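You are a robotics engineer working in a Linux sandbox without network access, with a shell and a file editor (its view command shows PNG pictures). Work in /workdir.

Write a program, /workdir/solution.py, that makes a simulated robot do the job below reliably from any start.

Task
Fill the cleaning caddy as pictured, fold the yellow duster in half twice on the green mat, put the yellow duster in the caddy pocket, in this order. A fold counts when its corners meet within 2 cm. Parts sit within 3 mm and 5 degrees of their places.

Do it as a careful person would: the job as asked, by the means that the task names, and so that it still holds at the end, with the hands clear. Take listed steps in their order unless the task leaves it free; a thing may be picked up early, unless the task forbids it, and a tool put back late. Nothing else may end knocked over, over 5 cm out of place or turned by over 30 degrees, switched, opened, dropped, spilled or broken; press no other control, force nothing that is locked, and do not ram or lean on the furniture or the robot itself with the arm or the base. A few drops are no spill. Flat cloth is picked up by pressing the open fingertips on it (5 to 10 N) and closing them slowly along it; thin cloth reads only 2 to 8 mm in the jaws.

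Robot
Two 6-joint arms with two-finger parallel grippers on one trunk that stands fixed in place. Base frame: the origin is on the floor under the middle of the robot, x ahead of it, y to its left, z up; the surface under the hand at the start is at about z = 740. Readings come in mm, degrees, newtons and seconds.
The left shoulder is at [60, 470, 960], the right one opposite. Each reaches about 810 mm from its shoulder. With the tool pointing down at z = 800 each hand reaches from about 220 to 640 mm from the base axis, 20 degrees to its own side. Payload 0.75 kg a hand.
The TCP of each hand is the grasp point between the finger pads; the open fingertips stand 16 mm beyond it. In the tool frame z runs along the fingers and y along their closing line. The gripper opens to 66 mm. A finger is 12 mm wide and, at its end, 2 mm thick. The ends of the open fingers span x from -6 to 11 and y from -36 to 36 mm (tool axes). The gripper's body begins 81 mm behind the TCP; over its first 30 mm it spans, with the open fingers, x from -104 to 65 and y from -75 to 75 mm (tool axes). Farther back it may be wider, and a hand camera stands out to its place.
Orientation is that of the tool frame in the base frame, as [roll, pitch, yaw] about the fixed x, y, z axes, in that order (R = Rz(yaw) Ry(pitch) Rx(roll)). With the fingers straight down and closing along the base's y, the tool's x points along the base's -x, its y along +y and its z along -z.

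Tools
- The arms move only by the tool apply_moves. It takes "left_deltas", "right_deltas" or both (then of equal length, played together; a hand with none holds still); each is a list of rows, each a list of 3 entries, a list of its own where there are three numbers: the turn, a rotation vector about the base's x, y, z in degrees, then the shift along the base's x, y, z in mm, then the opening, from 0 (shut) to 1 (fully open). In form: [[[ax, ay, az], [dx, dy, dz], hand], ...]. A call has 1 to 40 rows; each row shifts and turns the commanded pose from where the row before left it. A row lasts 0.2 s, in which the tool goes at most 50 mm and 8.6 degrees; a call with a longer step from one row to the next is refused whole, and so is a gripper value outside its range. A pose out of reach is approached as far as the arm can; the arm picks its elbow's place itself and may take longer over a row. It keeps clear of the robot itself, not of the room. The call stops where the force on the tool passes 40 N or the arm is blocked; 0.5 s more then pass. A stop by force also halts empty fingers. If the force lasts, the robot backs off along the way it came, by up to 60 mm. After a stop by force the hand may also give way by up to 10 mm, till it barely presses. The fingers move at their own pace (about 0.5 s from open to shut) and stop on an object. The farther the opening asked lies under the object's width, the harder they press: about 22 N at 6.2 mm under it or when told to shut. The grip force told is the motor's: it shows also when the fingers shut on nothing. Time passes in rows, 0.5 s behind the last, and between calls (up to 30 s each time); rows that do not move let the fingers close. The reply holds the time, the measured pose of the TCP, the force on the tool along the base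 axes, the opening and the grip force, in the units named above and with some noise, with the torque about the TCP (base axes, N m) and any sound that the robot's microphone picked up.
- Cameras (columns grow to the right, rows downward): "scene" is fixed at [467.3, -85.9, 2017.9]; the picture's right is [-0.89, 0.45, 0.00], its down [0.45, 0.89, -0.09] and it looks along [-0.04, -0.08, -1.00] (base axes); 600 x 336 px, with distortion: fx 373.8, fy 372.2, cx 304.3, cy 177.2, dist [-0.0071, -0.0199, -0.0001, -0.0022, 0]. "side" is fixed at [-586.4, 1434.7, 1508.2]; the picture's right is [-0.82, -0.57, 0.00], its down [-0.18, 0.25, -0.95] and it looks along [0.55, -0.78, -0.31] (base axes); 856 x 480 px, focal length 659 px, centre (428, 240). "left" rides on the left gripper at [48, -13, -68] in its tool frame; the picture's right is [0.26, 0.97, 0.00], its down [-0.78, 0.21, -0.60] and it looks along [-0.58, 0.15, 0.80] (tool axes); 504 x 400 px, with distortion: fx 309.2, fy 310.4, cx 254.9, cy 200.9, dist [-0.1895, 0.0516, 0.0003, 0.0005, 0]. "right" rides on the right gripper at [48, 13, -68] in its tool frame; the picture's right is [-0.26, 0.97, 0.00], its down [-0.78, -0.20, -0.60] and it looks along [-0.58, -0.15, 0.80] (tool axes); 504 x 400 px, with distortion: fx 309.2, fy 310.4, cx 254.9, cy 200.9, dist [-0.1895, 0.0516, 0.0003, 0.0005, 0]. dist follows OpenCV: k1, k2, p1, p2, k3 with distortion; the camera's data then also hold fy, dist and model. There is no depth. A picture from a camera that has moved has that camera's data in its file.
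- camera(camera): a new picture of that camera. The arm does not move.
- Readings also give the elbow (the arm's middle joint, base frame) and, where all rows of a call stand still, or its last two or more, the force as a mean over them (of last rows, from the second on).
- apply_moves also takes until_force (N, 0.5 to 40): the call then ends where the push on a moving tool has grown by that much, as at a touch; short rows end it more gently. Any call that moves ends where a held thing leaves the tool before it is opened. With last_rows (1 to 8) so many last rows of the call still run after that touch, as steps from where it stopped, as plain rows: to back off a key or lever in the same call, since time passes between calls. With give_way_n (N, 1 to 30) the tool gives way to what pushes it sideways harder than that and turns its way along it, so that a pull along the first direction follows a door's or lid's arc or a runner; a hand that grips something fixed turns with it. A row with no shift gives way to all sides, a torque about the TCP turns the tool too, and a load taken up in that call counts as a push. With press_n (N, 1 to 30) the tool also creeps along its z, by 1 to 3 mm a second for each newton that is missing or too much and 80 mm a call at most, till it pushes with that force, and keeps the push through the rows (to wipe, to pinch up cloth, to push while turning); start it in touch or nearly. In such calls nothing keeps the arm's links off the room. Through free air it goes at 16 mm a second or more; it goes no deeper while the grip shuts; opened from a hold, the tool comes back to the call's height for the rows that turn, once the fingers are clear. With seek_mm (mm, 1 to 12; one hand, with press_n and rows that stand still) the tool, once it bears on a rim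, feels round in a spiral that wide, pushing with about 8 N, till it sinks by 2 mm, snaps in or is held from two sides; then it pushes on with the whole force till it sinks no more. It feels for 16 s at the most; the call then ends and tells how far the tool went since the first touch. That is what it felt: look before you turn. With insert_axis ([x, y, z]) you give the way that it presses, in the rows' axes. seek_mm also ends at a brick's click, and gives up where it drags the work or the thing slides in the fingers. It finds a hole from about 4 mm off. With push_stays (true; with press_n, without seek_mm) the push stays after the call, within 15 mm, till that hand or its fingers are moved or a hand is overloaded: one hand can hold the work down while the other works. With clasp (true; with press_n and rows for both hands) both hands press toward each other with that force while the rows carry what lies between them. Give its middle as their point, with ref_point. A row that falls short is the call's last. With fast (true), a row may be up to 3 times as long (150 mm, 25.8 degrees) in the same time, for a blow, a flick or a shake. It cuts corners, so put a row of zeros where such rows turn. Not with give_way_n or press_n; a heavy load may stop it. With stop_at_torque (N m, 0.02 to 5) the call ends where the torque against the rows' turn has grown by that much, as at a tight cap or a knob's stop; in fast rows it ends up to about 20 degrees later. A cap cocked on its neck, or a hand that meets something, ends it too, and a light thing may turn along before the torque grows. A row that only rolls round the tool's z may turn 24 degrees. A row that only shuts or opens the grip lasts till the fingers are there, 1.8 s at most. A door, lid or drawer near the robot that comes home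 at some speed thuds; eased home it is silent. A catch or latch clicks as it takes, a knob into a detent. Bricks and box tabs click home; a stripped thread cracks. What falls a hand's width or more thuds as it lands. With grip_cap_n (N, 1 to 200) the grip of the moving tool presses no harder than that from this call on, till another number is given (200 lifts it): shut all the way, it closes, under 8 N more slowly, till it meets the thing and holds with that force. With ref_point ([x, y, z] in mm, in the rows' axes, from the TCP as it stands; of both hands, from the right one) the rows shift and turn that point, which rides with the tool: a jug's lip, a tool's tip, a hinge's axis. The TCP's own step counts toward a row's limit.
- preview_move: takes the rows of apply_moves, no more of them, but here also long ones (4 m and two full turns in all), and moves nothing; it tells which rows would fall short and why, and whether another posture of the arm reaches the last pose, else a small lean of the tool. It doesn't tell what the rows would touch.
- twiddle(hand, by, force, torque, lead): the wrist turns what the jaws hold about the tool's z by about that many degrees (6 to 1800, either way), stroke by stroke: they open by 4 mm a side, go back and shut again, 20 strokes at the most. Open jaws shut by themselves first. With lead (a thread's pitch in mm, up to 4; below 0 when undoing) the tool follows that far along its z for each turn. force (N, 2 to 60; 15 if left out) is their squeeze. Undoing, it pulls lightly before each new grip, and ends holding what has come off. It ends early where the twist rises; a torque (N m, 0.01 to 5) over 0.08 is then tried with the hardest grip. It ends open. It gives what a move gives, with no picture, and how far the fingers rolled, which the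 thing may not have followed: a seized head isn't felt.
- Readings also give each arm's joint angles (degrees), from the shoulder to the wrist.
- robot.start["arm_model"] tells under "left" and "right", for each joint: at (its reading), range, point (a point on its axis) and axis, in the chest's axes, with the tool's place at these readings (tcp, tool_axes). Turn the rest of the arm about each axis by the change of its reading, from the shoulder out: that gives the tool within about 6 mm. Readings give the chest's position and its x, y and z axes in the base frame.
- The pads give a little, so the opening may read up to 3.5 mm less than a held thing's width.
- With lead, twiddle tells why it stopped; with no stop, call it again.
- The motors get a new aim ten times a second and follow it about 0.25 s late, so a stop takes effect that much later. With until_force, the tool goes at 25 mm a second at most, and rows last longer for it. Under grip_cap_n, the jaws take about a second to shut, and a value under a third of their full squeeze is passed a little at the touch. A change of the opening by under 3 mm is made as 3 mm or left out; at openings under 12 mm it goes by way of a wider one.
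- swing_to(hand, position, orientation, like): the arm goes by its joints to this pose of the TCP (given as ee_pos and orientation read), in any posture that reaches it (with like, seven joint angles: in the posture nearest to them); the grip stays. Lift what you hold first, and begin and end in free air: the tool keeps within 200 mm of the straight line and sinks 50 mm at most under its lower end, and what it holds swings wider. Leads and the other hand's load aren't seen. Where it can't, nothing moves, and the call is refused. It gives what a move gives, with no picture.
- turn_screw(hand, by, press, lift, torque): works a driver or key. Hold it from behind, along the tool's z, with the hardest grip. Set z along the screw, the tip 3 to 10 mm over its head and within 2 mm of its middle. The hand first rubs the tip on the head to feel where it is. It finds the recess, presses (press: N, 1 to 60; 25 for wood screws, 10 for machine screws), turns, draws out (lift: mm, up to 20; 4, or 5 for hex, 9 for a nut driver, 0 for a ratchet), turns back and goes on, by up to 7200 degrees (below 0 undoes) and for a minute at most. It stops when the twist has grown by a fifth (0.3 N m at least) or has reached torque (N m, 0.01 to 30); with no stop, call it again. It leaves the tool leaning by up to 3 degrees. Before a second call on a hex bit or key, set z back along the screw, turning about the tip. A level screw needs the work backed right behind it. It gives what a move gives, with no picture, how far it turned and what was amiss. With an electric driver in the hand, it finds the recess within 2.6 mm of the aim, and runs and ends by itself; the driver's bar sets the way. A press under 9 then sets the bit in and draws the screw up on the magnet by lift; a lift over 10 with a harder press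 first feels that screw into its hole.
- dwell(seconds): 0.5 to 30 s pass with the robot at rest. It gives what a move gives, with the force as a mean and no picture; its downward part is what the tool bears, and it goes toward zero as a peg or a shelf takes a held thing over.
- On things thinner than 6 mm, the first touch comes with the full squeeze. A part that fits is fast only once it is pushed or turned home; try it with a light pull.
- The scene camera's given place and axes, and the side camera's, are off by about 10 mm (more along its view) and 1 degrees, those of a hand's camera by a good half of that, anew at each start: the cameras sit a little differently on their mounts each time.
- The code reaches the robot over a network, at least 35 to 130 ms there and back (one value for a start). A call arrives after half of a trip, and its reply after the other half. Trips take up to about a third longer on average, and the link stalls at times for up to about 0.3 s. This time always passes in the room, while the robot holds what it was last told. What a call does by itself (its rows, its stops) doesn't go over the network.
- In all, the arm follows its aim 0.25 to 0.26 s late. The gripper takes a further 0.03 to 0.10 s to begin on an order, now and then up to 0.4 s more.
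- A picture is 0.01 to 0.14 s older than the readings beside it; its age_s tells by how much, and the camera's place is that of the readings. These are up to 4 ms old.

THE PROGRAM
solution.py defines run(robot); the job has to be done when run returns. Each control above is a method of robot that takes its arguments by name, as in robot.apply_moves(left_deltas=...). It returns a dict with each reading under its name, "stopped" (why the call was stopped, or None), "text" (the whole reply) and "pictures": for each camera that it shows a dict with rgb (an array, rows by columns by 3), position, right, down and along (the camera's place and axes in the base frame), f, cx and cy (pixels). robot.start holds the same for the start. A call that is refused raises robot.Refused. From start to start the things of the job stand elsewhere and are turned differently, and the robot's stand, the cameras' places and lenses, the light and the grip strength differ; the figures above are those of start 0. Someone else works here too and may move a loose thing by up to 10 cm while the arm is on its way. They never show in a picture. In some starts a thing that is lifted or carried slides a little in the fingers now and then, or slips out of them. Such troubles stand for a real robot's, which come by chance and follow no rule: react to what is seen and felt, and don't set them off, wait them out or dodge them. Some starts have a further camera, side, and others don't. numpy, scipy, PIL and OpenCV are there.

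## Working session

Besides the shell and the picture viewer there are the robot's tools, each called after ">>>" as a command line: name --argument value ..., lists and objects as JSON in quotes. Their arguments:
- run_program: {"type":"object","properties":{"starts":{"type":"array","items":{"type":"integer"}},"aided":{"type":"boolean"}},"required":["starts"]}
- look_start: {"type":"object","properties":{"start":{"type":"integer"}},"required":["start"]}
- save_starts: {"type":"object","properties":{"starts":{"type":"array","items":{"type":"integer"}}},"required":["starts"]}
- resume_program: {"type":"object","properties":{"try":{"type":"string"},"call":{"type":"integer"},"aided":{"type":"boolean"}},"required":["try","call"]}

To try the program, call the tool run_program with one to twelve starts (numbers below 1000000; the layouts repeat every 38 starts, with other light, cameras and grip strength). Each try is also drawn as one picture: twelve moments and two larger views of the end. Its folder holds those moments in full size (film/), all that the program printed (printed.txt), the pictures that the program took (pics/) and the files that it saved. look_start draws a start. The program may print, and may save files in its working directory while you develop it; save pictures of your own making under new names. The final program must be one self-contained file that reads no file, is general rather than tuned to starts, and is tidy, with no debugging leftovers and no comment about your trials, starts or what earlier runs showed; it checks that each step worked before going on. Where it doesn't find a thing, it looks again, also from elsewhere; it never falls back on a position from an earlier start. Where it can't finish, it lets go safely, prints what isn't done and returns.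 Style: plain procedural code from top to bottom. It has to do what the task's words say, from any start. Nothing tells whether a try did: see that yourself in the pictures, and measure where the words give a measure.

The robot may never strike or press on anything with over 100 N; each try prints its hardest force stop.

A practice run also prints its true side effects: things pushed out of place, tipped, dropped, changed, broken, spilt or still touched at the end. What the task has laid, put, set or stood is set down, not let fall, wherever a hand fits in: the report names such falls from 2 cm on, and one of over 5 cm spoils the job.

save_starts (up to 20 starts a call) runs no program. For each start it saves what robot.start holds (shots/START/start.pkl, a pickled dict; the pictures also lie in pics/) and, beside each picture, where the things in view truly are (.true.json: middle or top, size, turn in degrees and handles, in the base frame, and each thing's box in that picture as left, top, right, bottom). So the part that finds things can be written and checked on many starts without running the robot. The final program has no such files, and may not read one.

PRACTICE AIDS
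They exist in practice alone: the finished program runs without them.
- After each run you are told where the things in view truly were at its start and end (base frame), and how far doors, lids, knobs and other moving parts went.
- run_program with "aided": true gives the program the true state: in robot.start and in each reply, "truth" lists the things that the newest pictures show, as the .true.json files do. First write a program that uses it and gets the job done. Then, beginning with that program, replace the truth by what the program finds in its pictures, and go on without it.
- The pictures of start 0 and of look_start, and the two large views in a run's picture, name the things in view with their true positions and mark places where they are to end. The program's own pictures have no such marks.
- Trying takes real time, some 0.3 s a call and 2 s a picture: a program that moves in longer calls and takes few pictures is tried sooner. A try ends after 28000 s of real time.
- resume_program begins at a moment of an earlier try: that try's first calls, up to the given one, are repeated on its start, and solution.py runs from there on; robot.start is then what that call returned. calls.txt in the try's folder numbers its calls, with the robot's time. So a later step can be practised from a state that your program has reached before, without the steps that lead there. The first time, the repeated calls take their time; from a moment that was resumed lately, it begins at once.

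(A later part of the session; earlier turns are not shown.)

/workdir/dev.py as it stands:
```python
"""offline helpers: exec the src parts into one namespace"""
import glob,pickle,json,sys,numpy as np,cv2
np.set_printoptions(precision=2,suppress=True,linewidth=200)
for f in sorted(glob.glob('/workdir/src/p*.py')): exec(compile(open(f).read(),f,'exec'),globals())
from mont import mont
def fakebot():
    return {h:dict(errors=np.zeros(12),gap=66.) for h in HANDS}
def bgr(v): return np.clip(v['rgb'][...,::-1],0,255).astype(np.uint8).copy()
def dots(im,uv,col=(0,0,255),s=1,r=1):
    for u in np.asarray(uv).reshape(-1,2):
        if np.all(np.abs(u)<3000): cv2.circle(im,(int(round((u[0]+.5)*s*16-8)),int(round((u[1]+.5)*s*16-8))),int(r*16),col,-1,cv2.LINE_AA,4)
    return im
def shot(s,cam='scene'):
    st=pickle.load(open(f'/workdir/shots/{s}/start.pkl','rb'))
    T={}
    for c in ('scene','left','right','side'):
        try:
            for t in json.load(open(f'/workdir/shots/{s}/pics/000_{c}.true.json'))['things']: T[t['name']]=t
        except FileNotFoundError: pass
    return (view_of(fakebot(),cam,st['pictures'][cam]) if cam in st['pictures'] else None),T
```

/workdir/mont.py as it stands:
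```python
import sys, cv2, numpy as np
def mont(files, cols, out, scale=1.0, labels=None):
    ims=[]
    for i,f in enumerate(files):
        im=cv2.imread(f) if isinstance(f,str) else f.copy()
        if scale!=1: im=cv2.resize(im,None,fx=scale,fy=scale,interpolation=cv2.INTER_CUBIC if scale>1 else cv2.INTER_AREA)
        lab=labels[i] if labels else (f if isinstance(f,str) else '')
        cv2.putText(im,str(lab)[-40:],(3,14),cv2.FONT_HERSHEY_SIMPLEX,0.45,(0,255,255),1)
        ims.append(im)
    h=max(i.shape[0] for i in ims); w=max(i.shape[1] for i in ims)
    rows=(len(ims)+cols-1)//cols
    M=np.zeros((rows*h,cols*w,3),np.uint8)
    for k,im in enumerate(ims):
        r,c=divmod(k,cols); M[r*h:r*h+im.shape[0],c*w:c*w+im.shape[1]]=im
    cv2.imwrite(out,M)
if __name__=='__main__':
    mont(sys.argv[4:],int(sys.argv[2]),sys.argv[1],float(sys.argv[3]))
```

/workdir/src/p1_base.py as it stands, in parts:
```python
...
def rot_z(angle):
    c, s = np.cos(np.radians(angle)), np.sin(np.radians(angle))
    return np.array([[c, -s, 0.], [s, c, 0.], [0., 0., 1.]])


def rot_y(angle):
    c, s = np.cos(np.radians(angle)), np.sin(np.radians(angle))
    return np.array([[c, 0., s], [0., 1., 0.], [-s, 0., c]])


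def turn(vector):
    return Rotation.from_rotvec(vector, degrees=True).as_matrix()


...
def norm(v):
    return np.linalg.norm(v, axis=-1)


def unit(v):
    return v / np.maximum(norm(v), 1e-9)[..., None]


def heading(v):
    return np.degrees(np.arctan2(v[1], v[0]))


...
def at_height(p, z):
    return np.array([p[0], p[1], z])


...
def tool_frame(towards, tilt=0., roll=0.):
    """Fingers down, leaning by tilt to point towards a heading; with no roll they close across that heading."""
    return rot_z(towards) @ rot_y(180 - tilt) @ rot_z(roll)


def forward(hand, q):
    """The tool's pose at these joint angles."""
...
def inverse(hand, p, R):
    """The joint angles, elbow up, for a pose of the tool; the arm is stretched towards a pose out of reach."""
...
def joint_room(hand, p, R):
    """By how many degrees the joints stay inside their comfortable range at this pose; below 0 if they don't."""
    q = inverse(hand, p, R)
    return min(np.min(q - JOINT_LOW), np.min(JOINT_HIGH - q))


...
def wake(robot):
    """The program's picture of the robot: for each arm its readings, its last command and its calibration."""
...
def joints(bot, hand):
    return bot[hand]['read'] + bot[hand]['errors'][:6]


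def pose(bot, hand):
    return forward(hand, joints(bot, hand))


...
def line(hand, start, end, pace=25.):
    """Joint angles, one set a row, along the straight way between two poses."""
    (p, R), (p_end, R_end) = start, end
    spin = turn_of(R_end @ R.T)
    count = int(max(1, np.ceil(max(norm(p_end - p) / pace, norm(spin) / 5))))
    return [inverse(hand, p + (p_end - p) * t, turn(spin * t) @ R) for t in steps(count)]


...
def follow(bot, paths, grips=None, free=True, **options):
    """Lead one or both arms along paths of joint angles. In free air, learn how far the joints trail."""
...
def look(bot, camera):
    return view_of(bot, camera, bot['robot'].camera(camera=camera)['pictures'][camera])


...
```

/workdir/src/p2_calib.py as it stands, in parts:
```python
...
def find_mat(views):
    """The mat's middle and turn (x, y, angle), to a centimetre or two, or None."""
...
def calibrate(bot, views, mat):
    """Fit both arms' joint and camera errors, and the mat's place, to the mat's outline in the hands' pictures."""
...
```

View /workdir/v/a.png

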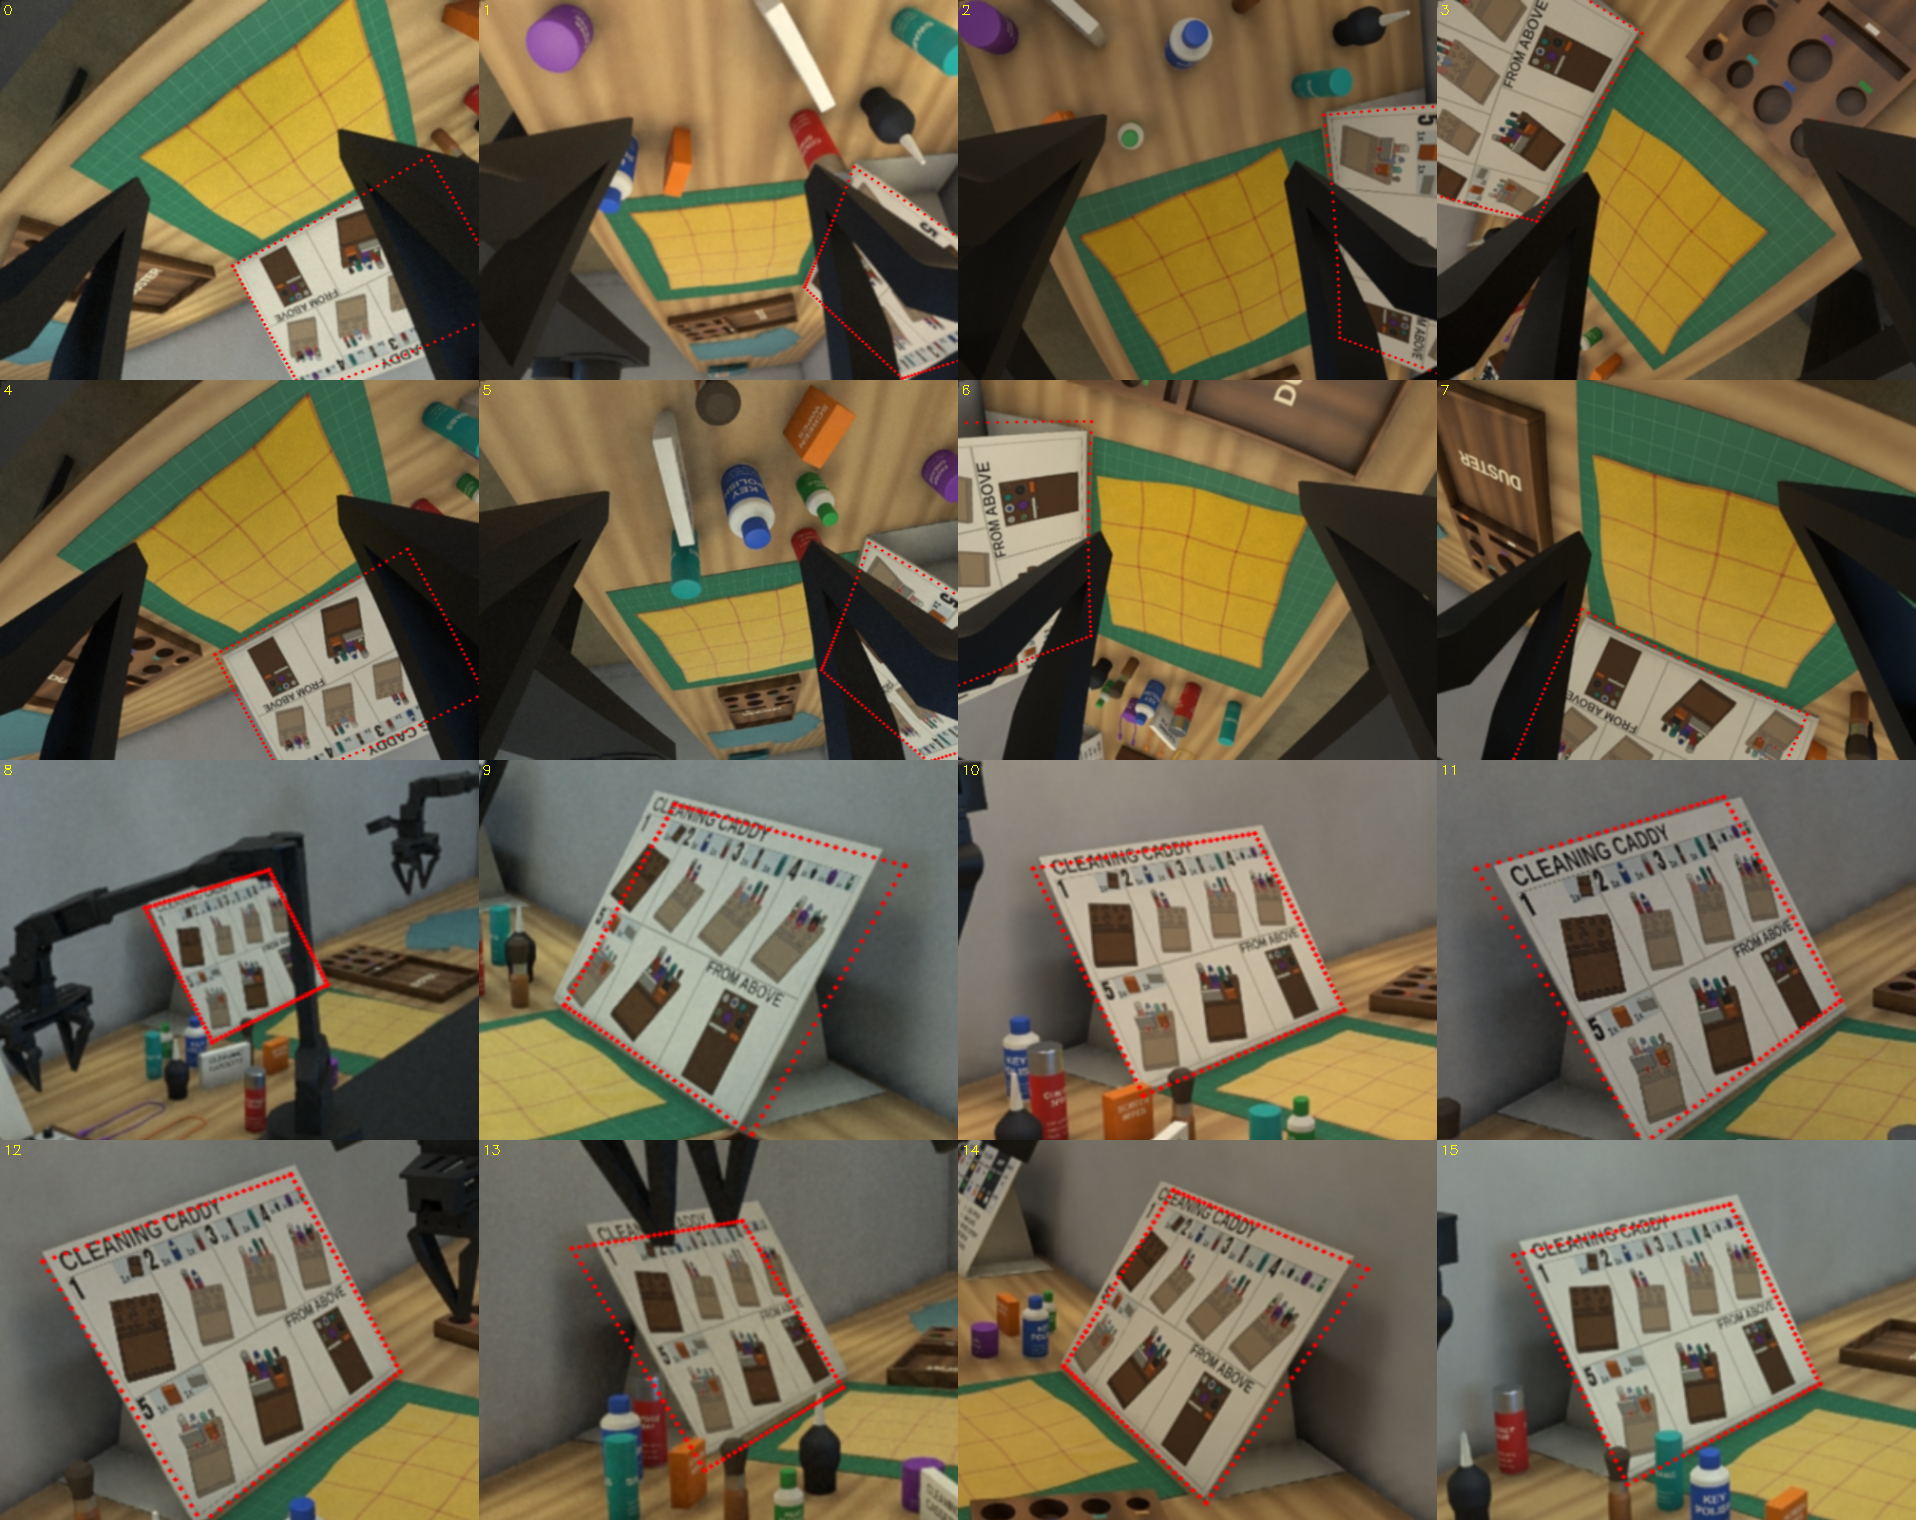

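View /workdir/v/b.png

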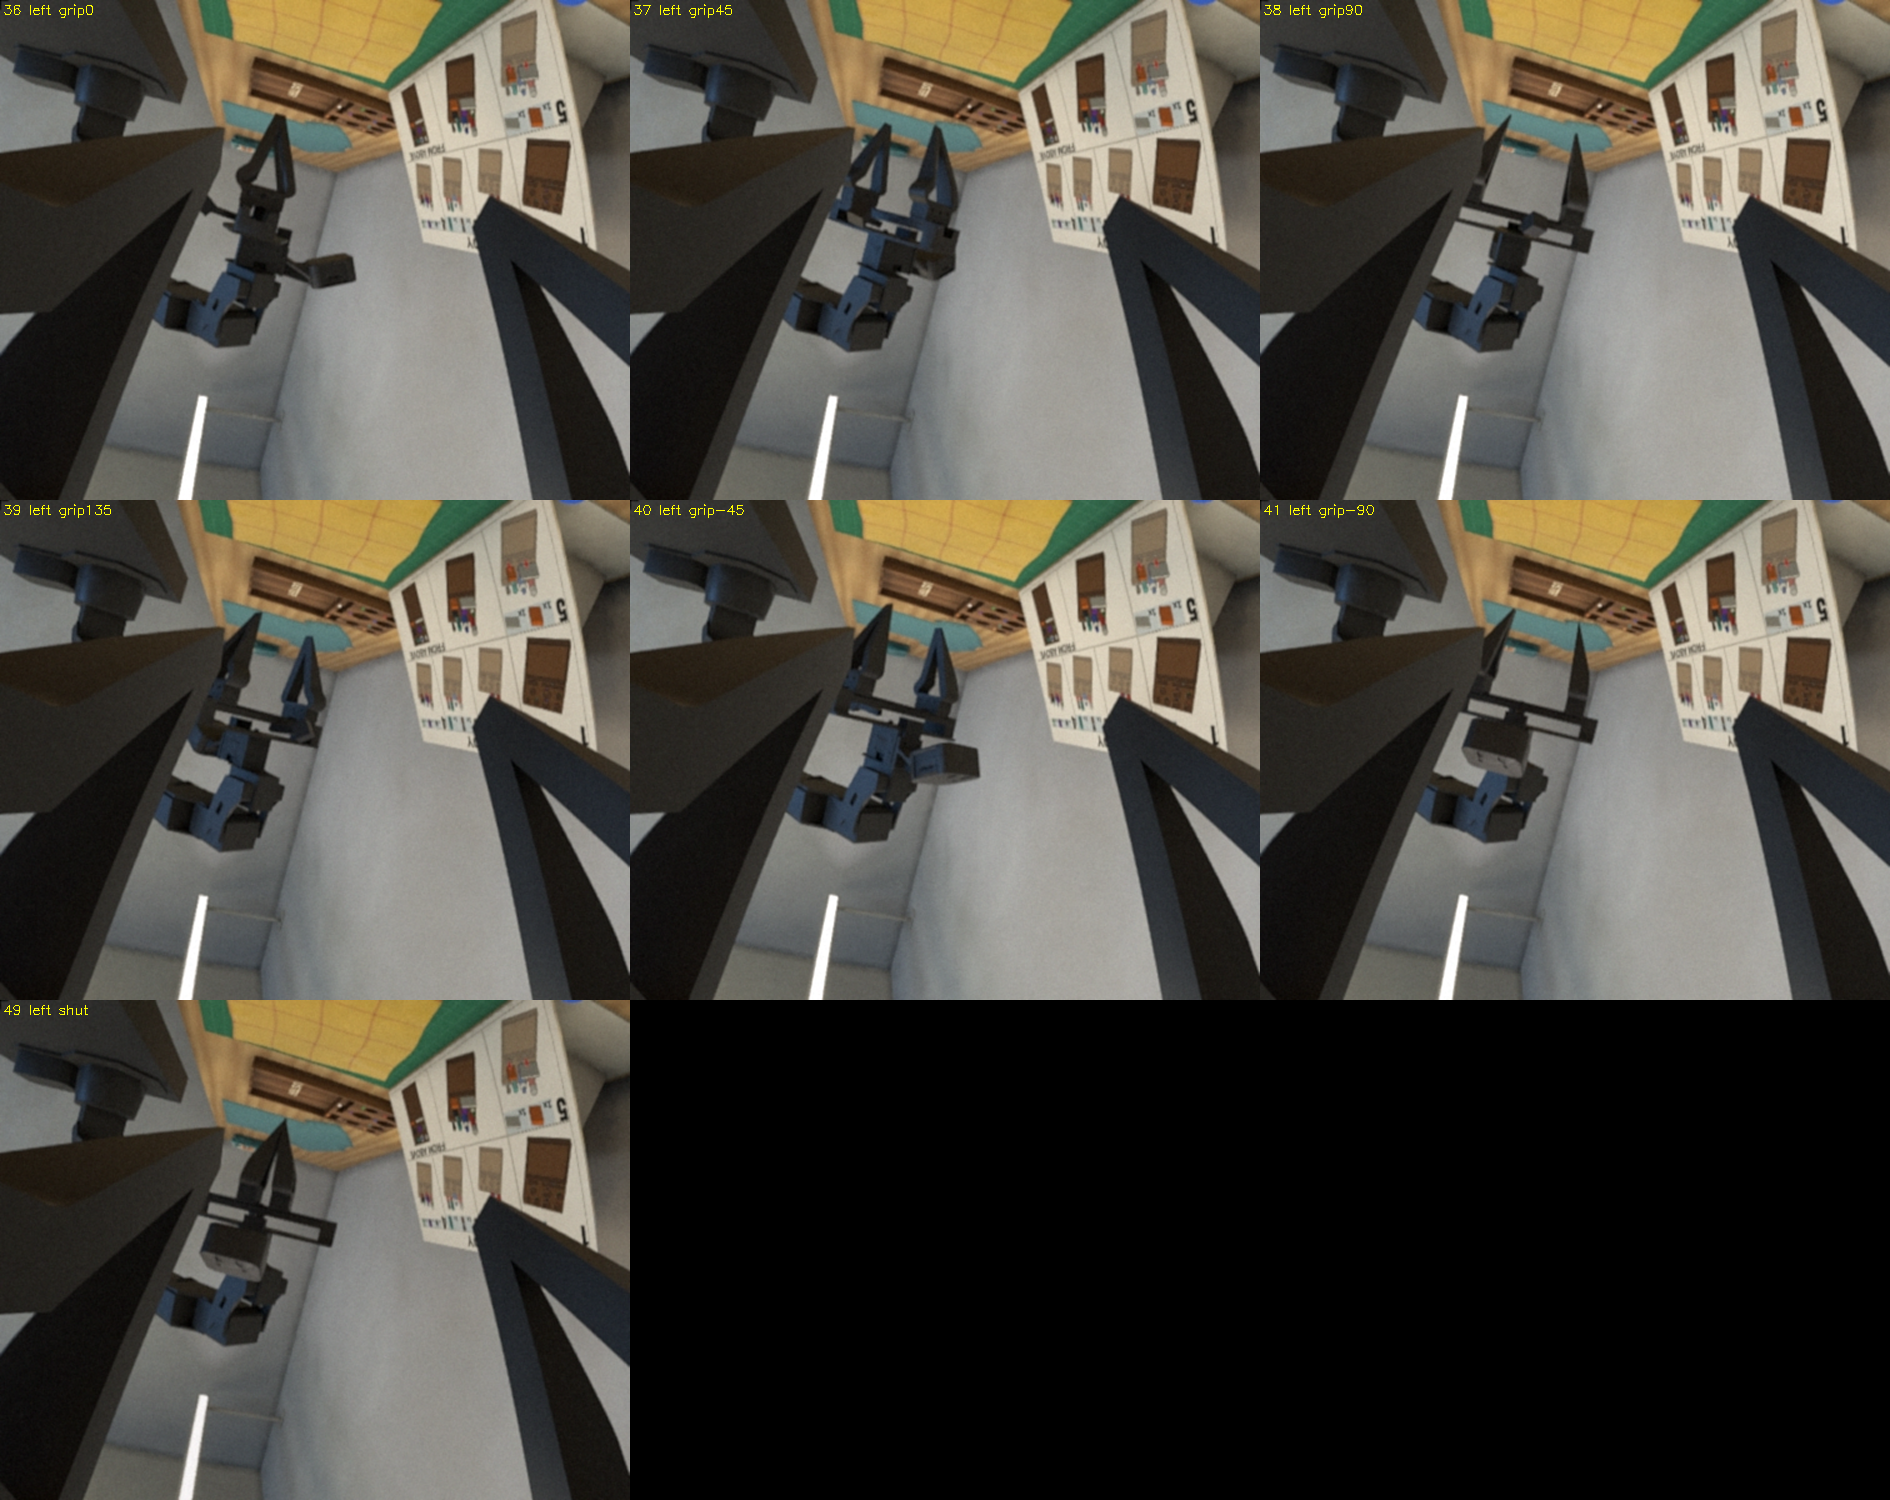

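```bash
cd /workdir && cat > src/p3_room.py <<'E'


# ---------------------------------------------------------------- keeping clear of things

def box_points(low, high, spacing):
    axes = [np.linspace(a, b, int(np.ceil((b - a) / spacing)) + 1) for a, b in zip(low, high)]
    points = np.stack(np.meshgrid(*axes), -1).reshape(-1, 3)
    return points[np.any((points == low) | (points == high), 1)]


def finger_points(gap):
    """Points on both fingers, in the tool frame."""
    back = np.array([0., 6, 12, 20, 28, 37, 46, 56, 66, 80])
    low, high = np.maximum(-6 - .27 * back, -24), np.minimum(6 + .33 * back, 30)
    return np.concatenate([np.c_[low + (high - low) * along, side * (gap / 2 + out * (2 + .28 * back)), 16 - back]
                           for side in (-1, 1) for out in (0, 1) for along in (0, .5, 1)])


def body_points(hand):
    """Points on the gripper's rail, motor and cameras and on the wrist, in the tool frame."""
    camera = CAMERA_AT[hand] + [4, 0, -6]
    return np.concatenate([box_points([-20, -75, -108], [20, 75, -81], 15), box_points(camera - 14, camera + 14, 14),
                           box_points([-104, -24, -140], [-50, 24, -88], 18),
                           box_points([-30, -32, -230], [30, 32, -110], 32)])


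BODY = {hand: body_points(hand) for hand in HANDS}


def solid(centre, half, R=np.eye(3), is_round=False):
    return {'centre': np.array(centre, float), 'half': np.array(half, float), 'R': R, 'round': is_round}


def distance_to(solids, points):
    """How far each point is from the nearest of these boxes and cylinders."""
    least = np.full(points.shape[:-1], np.inf)
    for s in solids:
        local = np.abs((points - s['centre']) @ s['R'])
        if s['round']:
            local = np.stack([norm(local[..., :2]), 0 * local[..., 1], local[..., 2]], -1)
        over = local - s['half']
        least = np.minimum(least, norm(np.maximum(over, 0)) + np.minimum(over.max(-1), 0))
    return least


def furniture(bot):
    """The table, and the leaflet that leans behind the mat."""
    frame, middle = rot_z(bot['mat'][2]), at_height(bot['mat'], TABLE)
    return [solid([500, 0, TABLE - 500], [2000, 2000, 500]),
            solid(middle + frame @ [345, 0, 85], [82, 216, 165], frame @ rot_y(33))]


def clearance(hand, p, R, gap, solids, load=()):
    points = np.concatenate([finger_points(gap), BODY[hand], np.reshape(load, (-1, 3))])
    return distance_to(solids, p + points @ R.T).min()


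def path_clearance(hand, path, gap, solids, load=()):
    points = np.concatenate([finger_points(gap), BODY[hand], np.reshape(load, (-1, 3))])
    return distance_to(solids, np.array([p + points @ R.T for p, R in (forward(hand, q) for q in path)])).min()


def raised(hand, p, R, z):
    """The pose lifted to a height, and drawn towards the shoulder as far as the arm's reach demands."""
    p = at_height(p, max(p[2], z))
    for _ in range(40):
        if inverse(hand, p, R)[2] >= JOINT_LOW[2] - 1:
            break
        p = p + 5 * unit(at_height(SHOULDER[hand], p[2]) - p)
    return p, R


def route(bot, hand, p, R, solids, load=(), margin=20., pace=28.):
    """Joint angles that take a hand to a pose: directly if the way is free, else up, over and down."""
    here, goal, gap = pose(bot, hand), (p, R), bot[hand]['gap']
    margin = min(margin, *(clearance(hand, *end, gap, solids, load) - 1.5 for end in (here, goal)))
    best = (-np.inf, None)
    for z, back in ((0, 0), (880, 0), (920, 0), (960, 0), (1000, 0), (1000, 70), (1060, 70), (1060, 160)):
        first, last = (raised(hand, end[0] + back * unit(at_height(SHOULDER[hand] - end[0], 0)), end[1], z)
                       for end in (here, goal))
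        path = arc(hand, inverse(hand, *first), inverse(hand, *last), pace)
        if z:
            path = line(hand, here, first, pace) + path + line(hand, last, goal, pace)
        free = path_clearance(hand, path, gap, solids, load)
        if free > best[0]:
            best = (free, path)
        if free >= margin:
            break
    return best[1]


def unexplored(bot):
    """What the hands keep clear of while they don't know yet what stands on the table."""
    return furniture(bot) + [solid([500, 0, TABLE], [2000, 2000, 115])]


def park(bot, hands, solids):
    """Draw hands back to their own side, out of the other hand's way and out of the scene camera's view."""
    paths = {}
    for hand in hands:
        side = -SENSE[hand]
        paths[hand] = route(bot, hand, SHOULDER[hand] + [210, side * 150, 60], tool_frame(side * 35), solids)
    follow(bot, paths)


def viewpoint(hand, target, distance, R):
    """The pose with this turn of the tool at which its camera sees the target just above the open fingertips."""
    return target - R @ (CAMERA_AT[hand] + distance * turn(CAMERA_TURN[hand]) @ unit(np.array([0, -.2, 1]))), R


def viewpoints(hand, target, distances, solids, steepness=.7, count=600, margin=25):
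    """Poses within reach and clear of things from which a hand's camera looks down on the target."""
    rng, found = np.random.default_rng(0), []
    for _ in range(count):
        towards = heading(target - SHOULDER[hand]) + rng.uniform(-50, 50)
        R = tool_frame(towards, rng.uniform(-30, 60), rng.uniform(-170, 170))
        p, R = viewpoint(hand, target, rng.uniform(*distances), R)
        if (-unit(target - p - R @ CAMERA_AT[hand])[2] > steepness and joint_room(hand, p, R) > 5
                and clearance(hand, p, R, FULL_OPENING, solids) > margin):
            found.append((p, R))
    return found


def most_varied(hand, poses, count):
    """So many of the poses, as different in their joint angles as can be, in an order that is short to travel."""
    q = np.array([inverse(hand, *candidate) for candidate in poses]) / [25, 25, 35, 40, 30, 80]
    chosen = [int(np.argmin(q[:, 5]))]
    while len(chosen) < min(count, len(poses)):
        chosen.append(int(np.argmax(norm(q[:, None] - q[chosen]).min(1))))
    return [poses[i] for i in sorted(chosen, key=lambda i: q[i, 5])]


def look_from(bot, hand, p, R, solids):
    path = route(bot, hand, p, R, solids)
    follow(bot, {hand: path + path[-1:] * 2}, {hand: [bot[hand]['grip']]})
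    return look(bot, hand)
E
cat > src/x_log.py <<'E'


# ---- development harness (not part of the final program)
import pickle, traceback, time
LOG = []
TRUTH = {}
np.set_printoptions(precision=2, suppress=True, linewidth=200)


class Spy:
    def __init__(self, robot):
        self.robot, self.start, self.Refused, self.clock, self.n = robot, robot.start, robot.Refused, 0, 0
        TRUTH.update({t['name']: t for t in robot.start.get('truth', [])})

    def __getattr__(self, name):
        def call(**kw):
            r = getattr(self.robot, name)(**kw)
            self.n += 1
            TRUTH.update({t['name']: t for t in r.get('truth', [])})
            self.clock = r.get('clock', self.clock)
            e = dict(call=name, n=self.n, kw=kw, reply={k: v for k, v in r.items() if k != 'text'}, clock=self.clock, tag=TAG[0])
            if BOT:
                e['bot'] = {h: {k: np.copy(v) for k, v in BOT[0][h].items() if k in ('aim', 'errors', 'gap', 'lead')} for h in HANDS}
                e['mat'] = BOT[0].get('mat')
            LOG.append(e)
            return r
        return call


TAG, BOT = [''], []


def say(*a):
    print('[%d %.0fs]' % (BOT[0]['robot'].n, BOT[0]['robot'].clock), *a)


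def run(robot):
    bot = wake(Spy(robot))
    BOT.append(bot)
    try:
        experiment(bot)
    except Exception:
        traceback.print_exc()
        print(traceback.format_exc())
    finally:
        pickle.dump(LOG, open('log.pkl', 'wb'))
E
cat > e1.py <<'E'
def experiment(bot):
    bot['mat']=np.array([400.,0,0])
    park(bot,HANDS,unexplored(bot))
    TAG[0]='scene'; sc=look(bot,'scene'); bot['mat']=find_mat([sc]); say(bot['mat'])
    views=[]; S=unexplored(bot); TAG[0]='mat'
    for h in HANDS:
        P=viewpoints(h,at_height(bot['mat'],MAT_TOP)+[-30,-SENSE[h]*50,0],(300,460),S,.75)
        say(h,len(P))
        for p,R in most_varied(h,P,12):
            views.append(look_from(bot,h,p,R,S)); a=bot[h]
            say(h,p,pose(bot,h)[0]-p,a['read'],'lead',a['aim']-a['read'],bot['stopped'])
        park(bot,[h],S)
    r=calibrate(bot,views,bot['mat']); say(bot['mat'],TRUTH['green mat']['top'],np.median(r),np.mean(r<1),bot['left']['errors'],bot['right']['errors'])
    S=unexplored(bot)
    c=TRUTH['cleaning caddy']; H=np.array(c['centre'])+rot_z(c['yaw'])@[0,95,13.]; TAG[0]='caddy'; h='right'
    for p,R in most_varied(h,viewpoints(h,H,(190,300),S,.7),10):
        look_from(bot,h,p,R,S); a=bot[h]; say(h,p,pose(bot,h)[0]-p,a['read'],'lead',a['aim']-a['read'],bot['stopped'])
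    park(bot,[h],S); h='left'; TAG[0]='survey'
    for dx,dy in ((-80,330),(120,330),(120,400),(-80,430)):
        P=viewpoints(h,at_height(bot['mat'],780)+[dx,dy,0],(300,360),S,.8)
        p,R=min(P,key=lambda c:norm(inverse(h,*c)-joints(bot,h))); look_from(bot,h,p,R,S)
    for n in ['contact spray can','key polish bottle','swab tube','key brush','head cleaner bottle','fader grease pot','dust blower','cleaning cassette box','screen wipes pack']:
        if n not in TRUTH: continue
        TAG[0]=n; t=np.array(TRUTH[n]['centre'])
        P=viewpoints(h,t,(170,220),S,.45,margin=10)
        if not P: continue
        p,R=max(P,key=lambda c:unit(t-c[0]-c[1]@CAMERA_AT[h])[2]-.002*norm(inverse(h,*c)-joints(bot,h))); look_from(bot,h,p,R,S)
E
cat > build.sh <<'E'
#!/bin/bash
# build.sh eN.py : experiment build;  build.sh : final build
cd /workdir
if [ -n "$1" ]; then cat src/p*.py src/x_log.py "$@" > solution.py; else cat src/p*.py > solution.py; fi
python3 -m py_compile solution.py && wc -l solution.py
E
chmod +x build.sh; ./build.sh e1.py; python3 - <<'E'
from dev import *
import time
bot=dict(mat=np.array([460.,-85,0]))
F=furniture(bot)
for P in ([460+186,-85,742],[460+350,-85,990],[460+268,-85,866],[460+268,-85+208,866],[460+150,-85,742]): print(distance_to(F[1:],np.array(P,float)))
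print(len(BODY['left']),len(finger_points(30)))
t=time.time()
for h in HANDS:
  P=viewpoints(h,at_height(bot['mat'],MAT_TOP)+[-30,-SENSE[h]*50,0],(300,460),unexplored(bot),.75); print(len(P),time.time()-t)
  for p,R in most_varied(h,P,12): print(p,inverse(h,p,R))
E
```

```text
605 solution.py
6.143580397075183
3.6720879377523516
4.907834167413753
4.907834167413753
37.91085626160047
238 120
137 0.21795129776000977
[433.95 111.77 997.98] [  40.82   10.1    97.19   13.05   36.29 -161.29]
[ 195.58  -34.22 1010.48] [  92.74   20.57   89.35  -62.67   64.08 -134.66]
[286.51  50.93 998.42] [  71.09    1.01  117.62  -66.22   25.44 -129.01]
[ 435.29  107.71 1074.74] [ 45.28  34.95  35.29  -3.49 104.41 -77.51]
[ 343.24  137.83 1021.74] [ 57.61  -0.59 103.72 -22.59  53.   -68.43]
[402.84 120.27 949.86] [ 39.3   22.34  82.04  16.74  68.39 -45.1 ]
[370.1  102.63 931.41] [ 35.69  12.49 119.82  91.37  36.03  23.42]
[ 243.41   59.13 1009.73] [67.55  5.51 95.14 -4.2  59.81 50.46]
[511.39  93.99 953.63] [ 25.92  37.14  67.93  51.13  64.97 121.41]
[291.44  18.35 919.03] [ 66.42  13.56 111.78 -37.4   15.02 142.35]
[406.44 132.39 960.41] [ 39.29   4.78 118.67  58.38  14.28 144.49]
[350.14 -81.73 961.1 ] [ 67.44  47.14  38.61 -16.85  76.21 148.84]
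221 0.5143253803253174
[ 397.72  -82.14 1010.97] [  57.25   20.9    74.63  -23.14   71.1  -162.98]
[ 318.18 -309.5  1022.71] [  30.86  -38.6   145.19    4.17   21.58 -160.44]
[ 472.11 -311.96 1009.43] [  13.87    6.54   94.3    17.55   65.13 -145.57]
[ 251.37 -139.15  956.9 ] [  80.31   -4.83  134.06  -76.15   43.28 -125.83]
[ 452.81 -261.19 1050.89] [ 24.99  26.52  55.17   7.12 109.76 -55.7 ]
[ 330.31 -252.49  929.41] [ 50.07 -10.81 136.09 -40.45  31.49 -41.76]
[ 304.24 -296.89 1017.04] [ 29.22 -18.22 118.48   9.87  68.41 -31.47]
[ 247.81 -156.25 1027.08] [ 60.98  -9.69 109.09  -3.89  62.74  70.79]
[ 390.57 -330.21  972.46] [  2.2  -12.63 138.67  74.5   41.29 104.77]
[ 452.71  -74.28 1020.52] [ 43.89  38.84  39.36   3.71  93.38 140.77]
[ 533.83 -345.38 1019.6 ] [ -1.16  20.08  80.45  43.53  77.31 144.26]
[301.45 -31.58 964.43] [ 71.79  22.6   81.95 -29.86  68.23 154.44]
```

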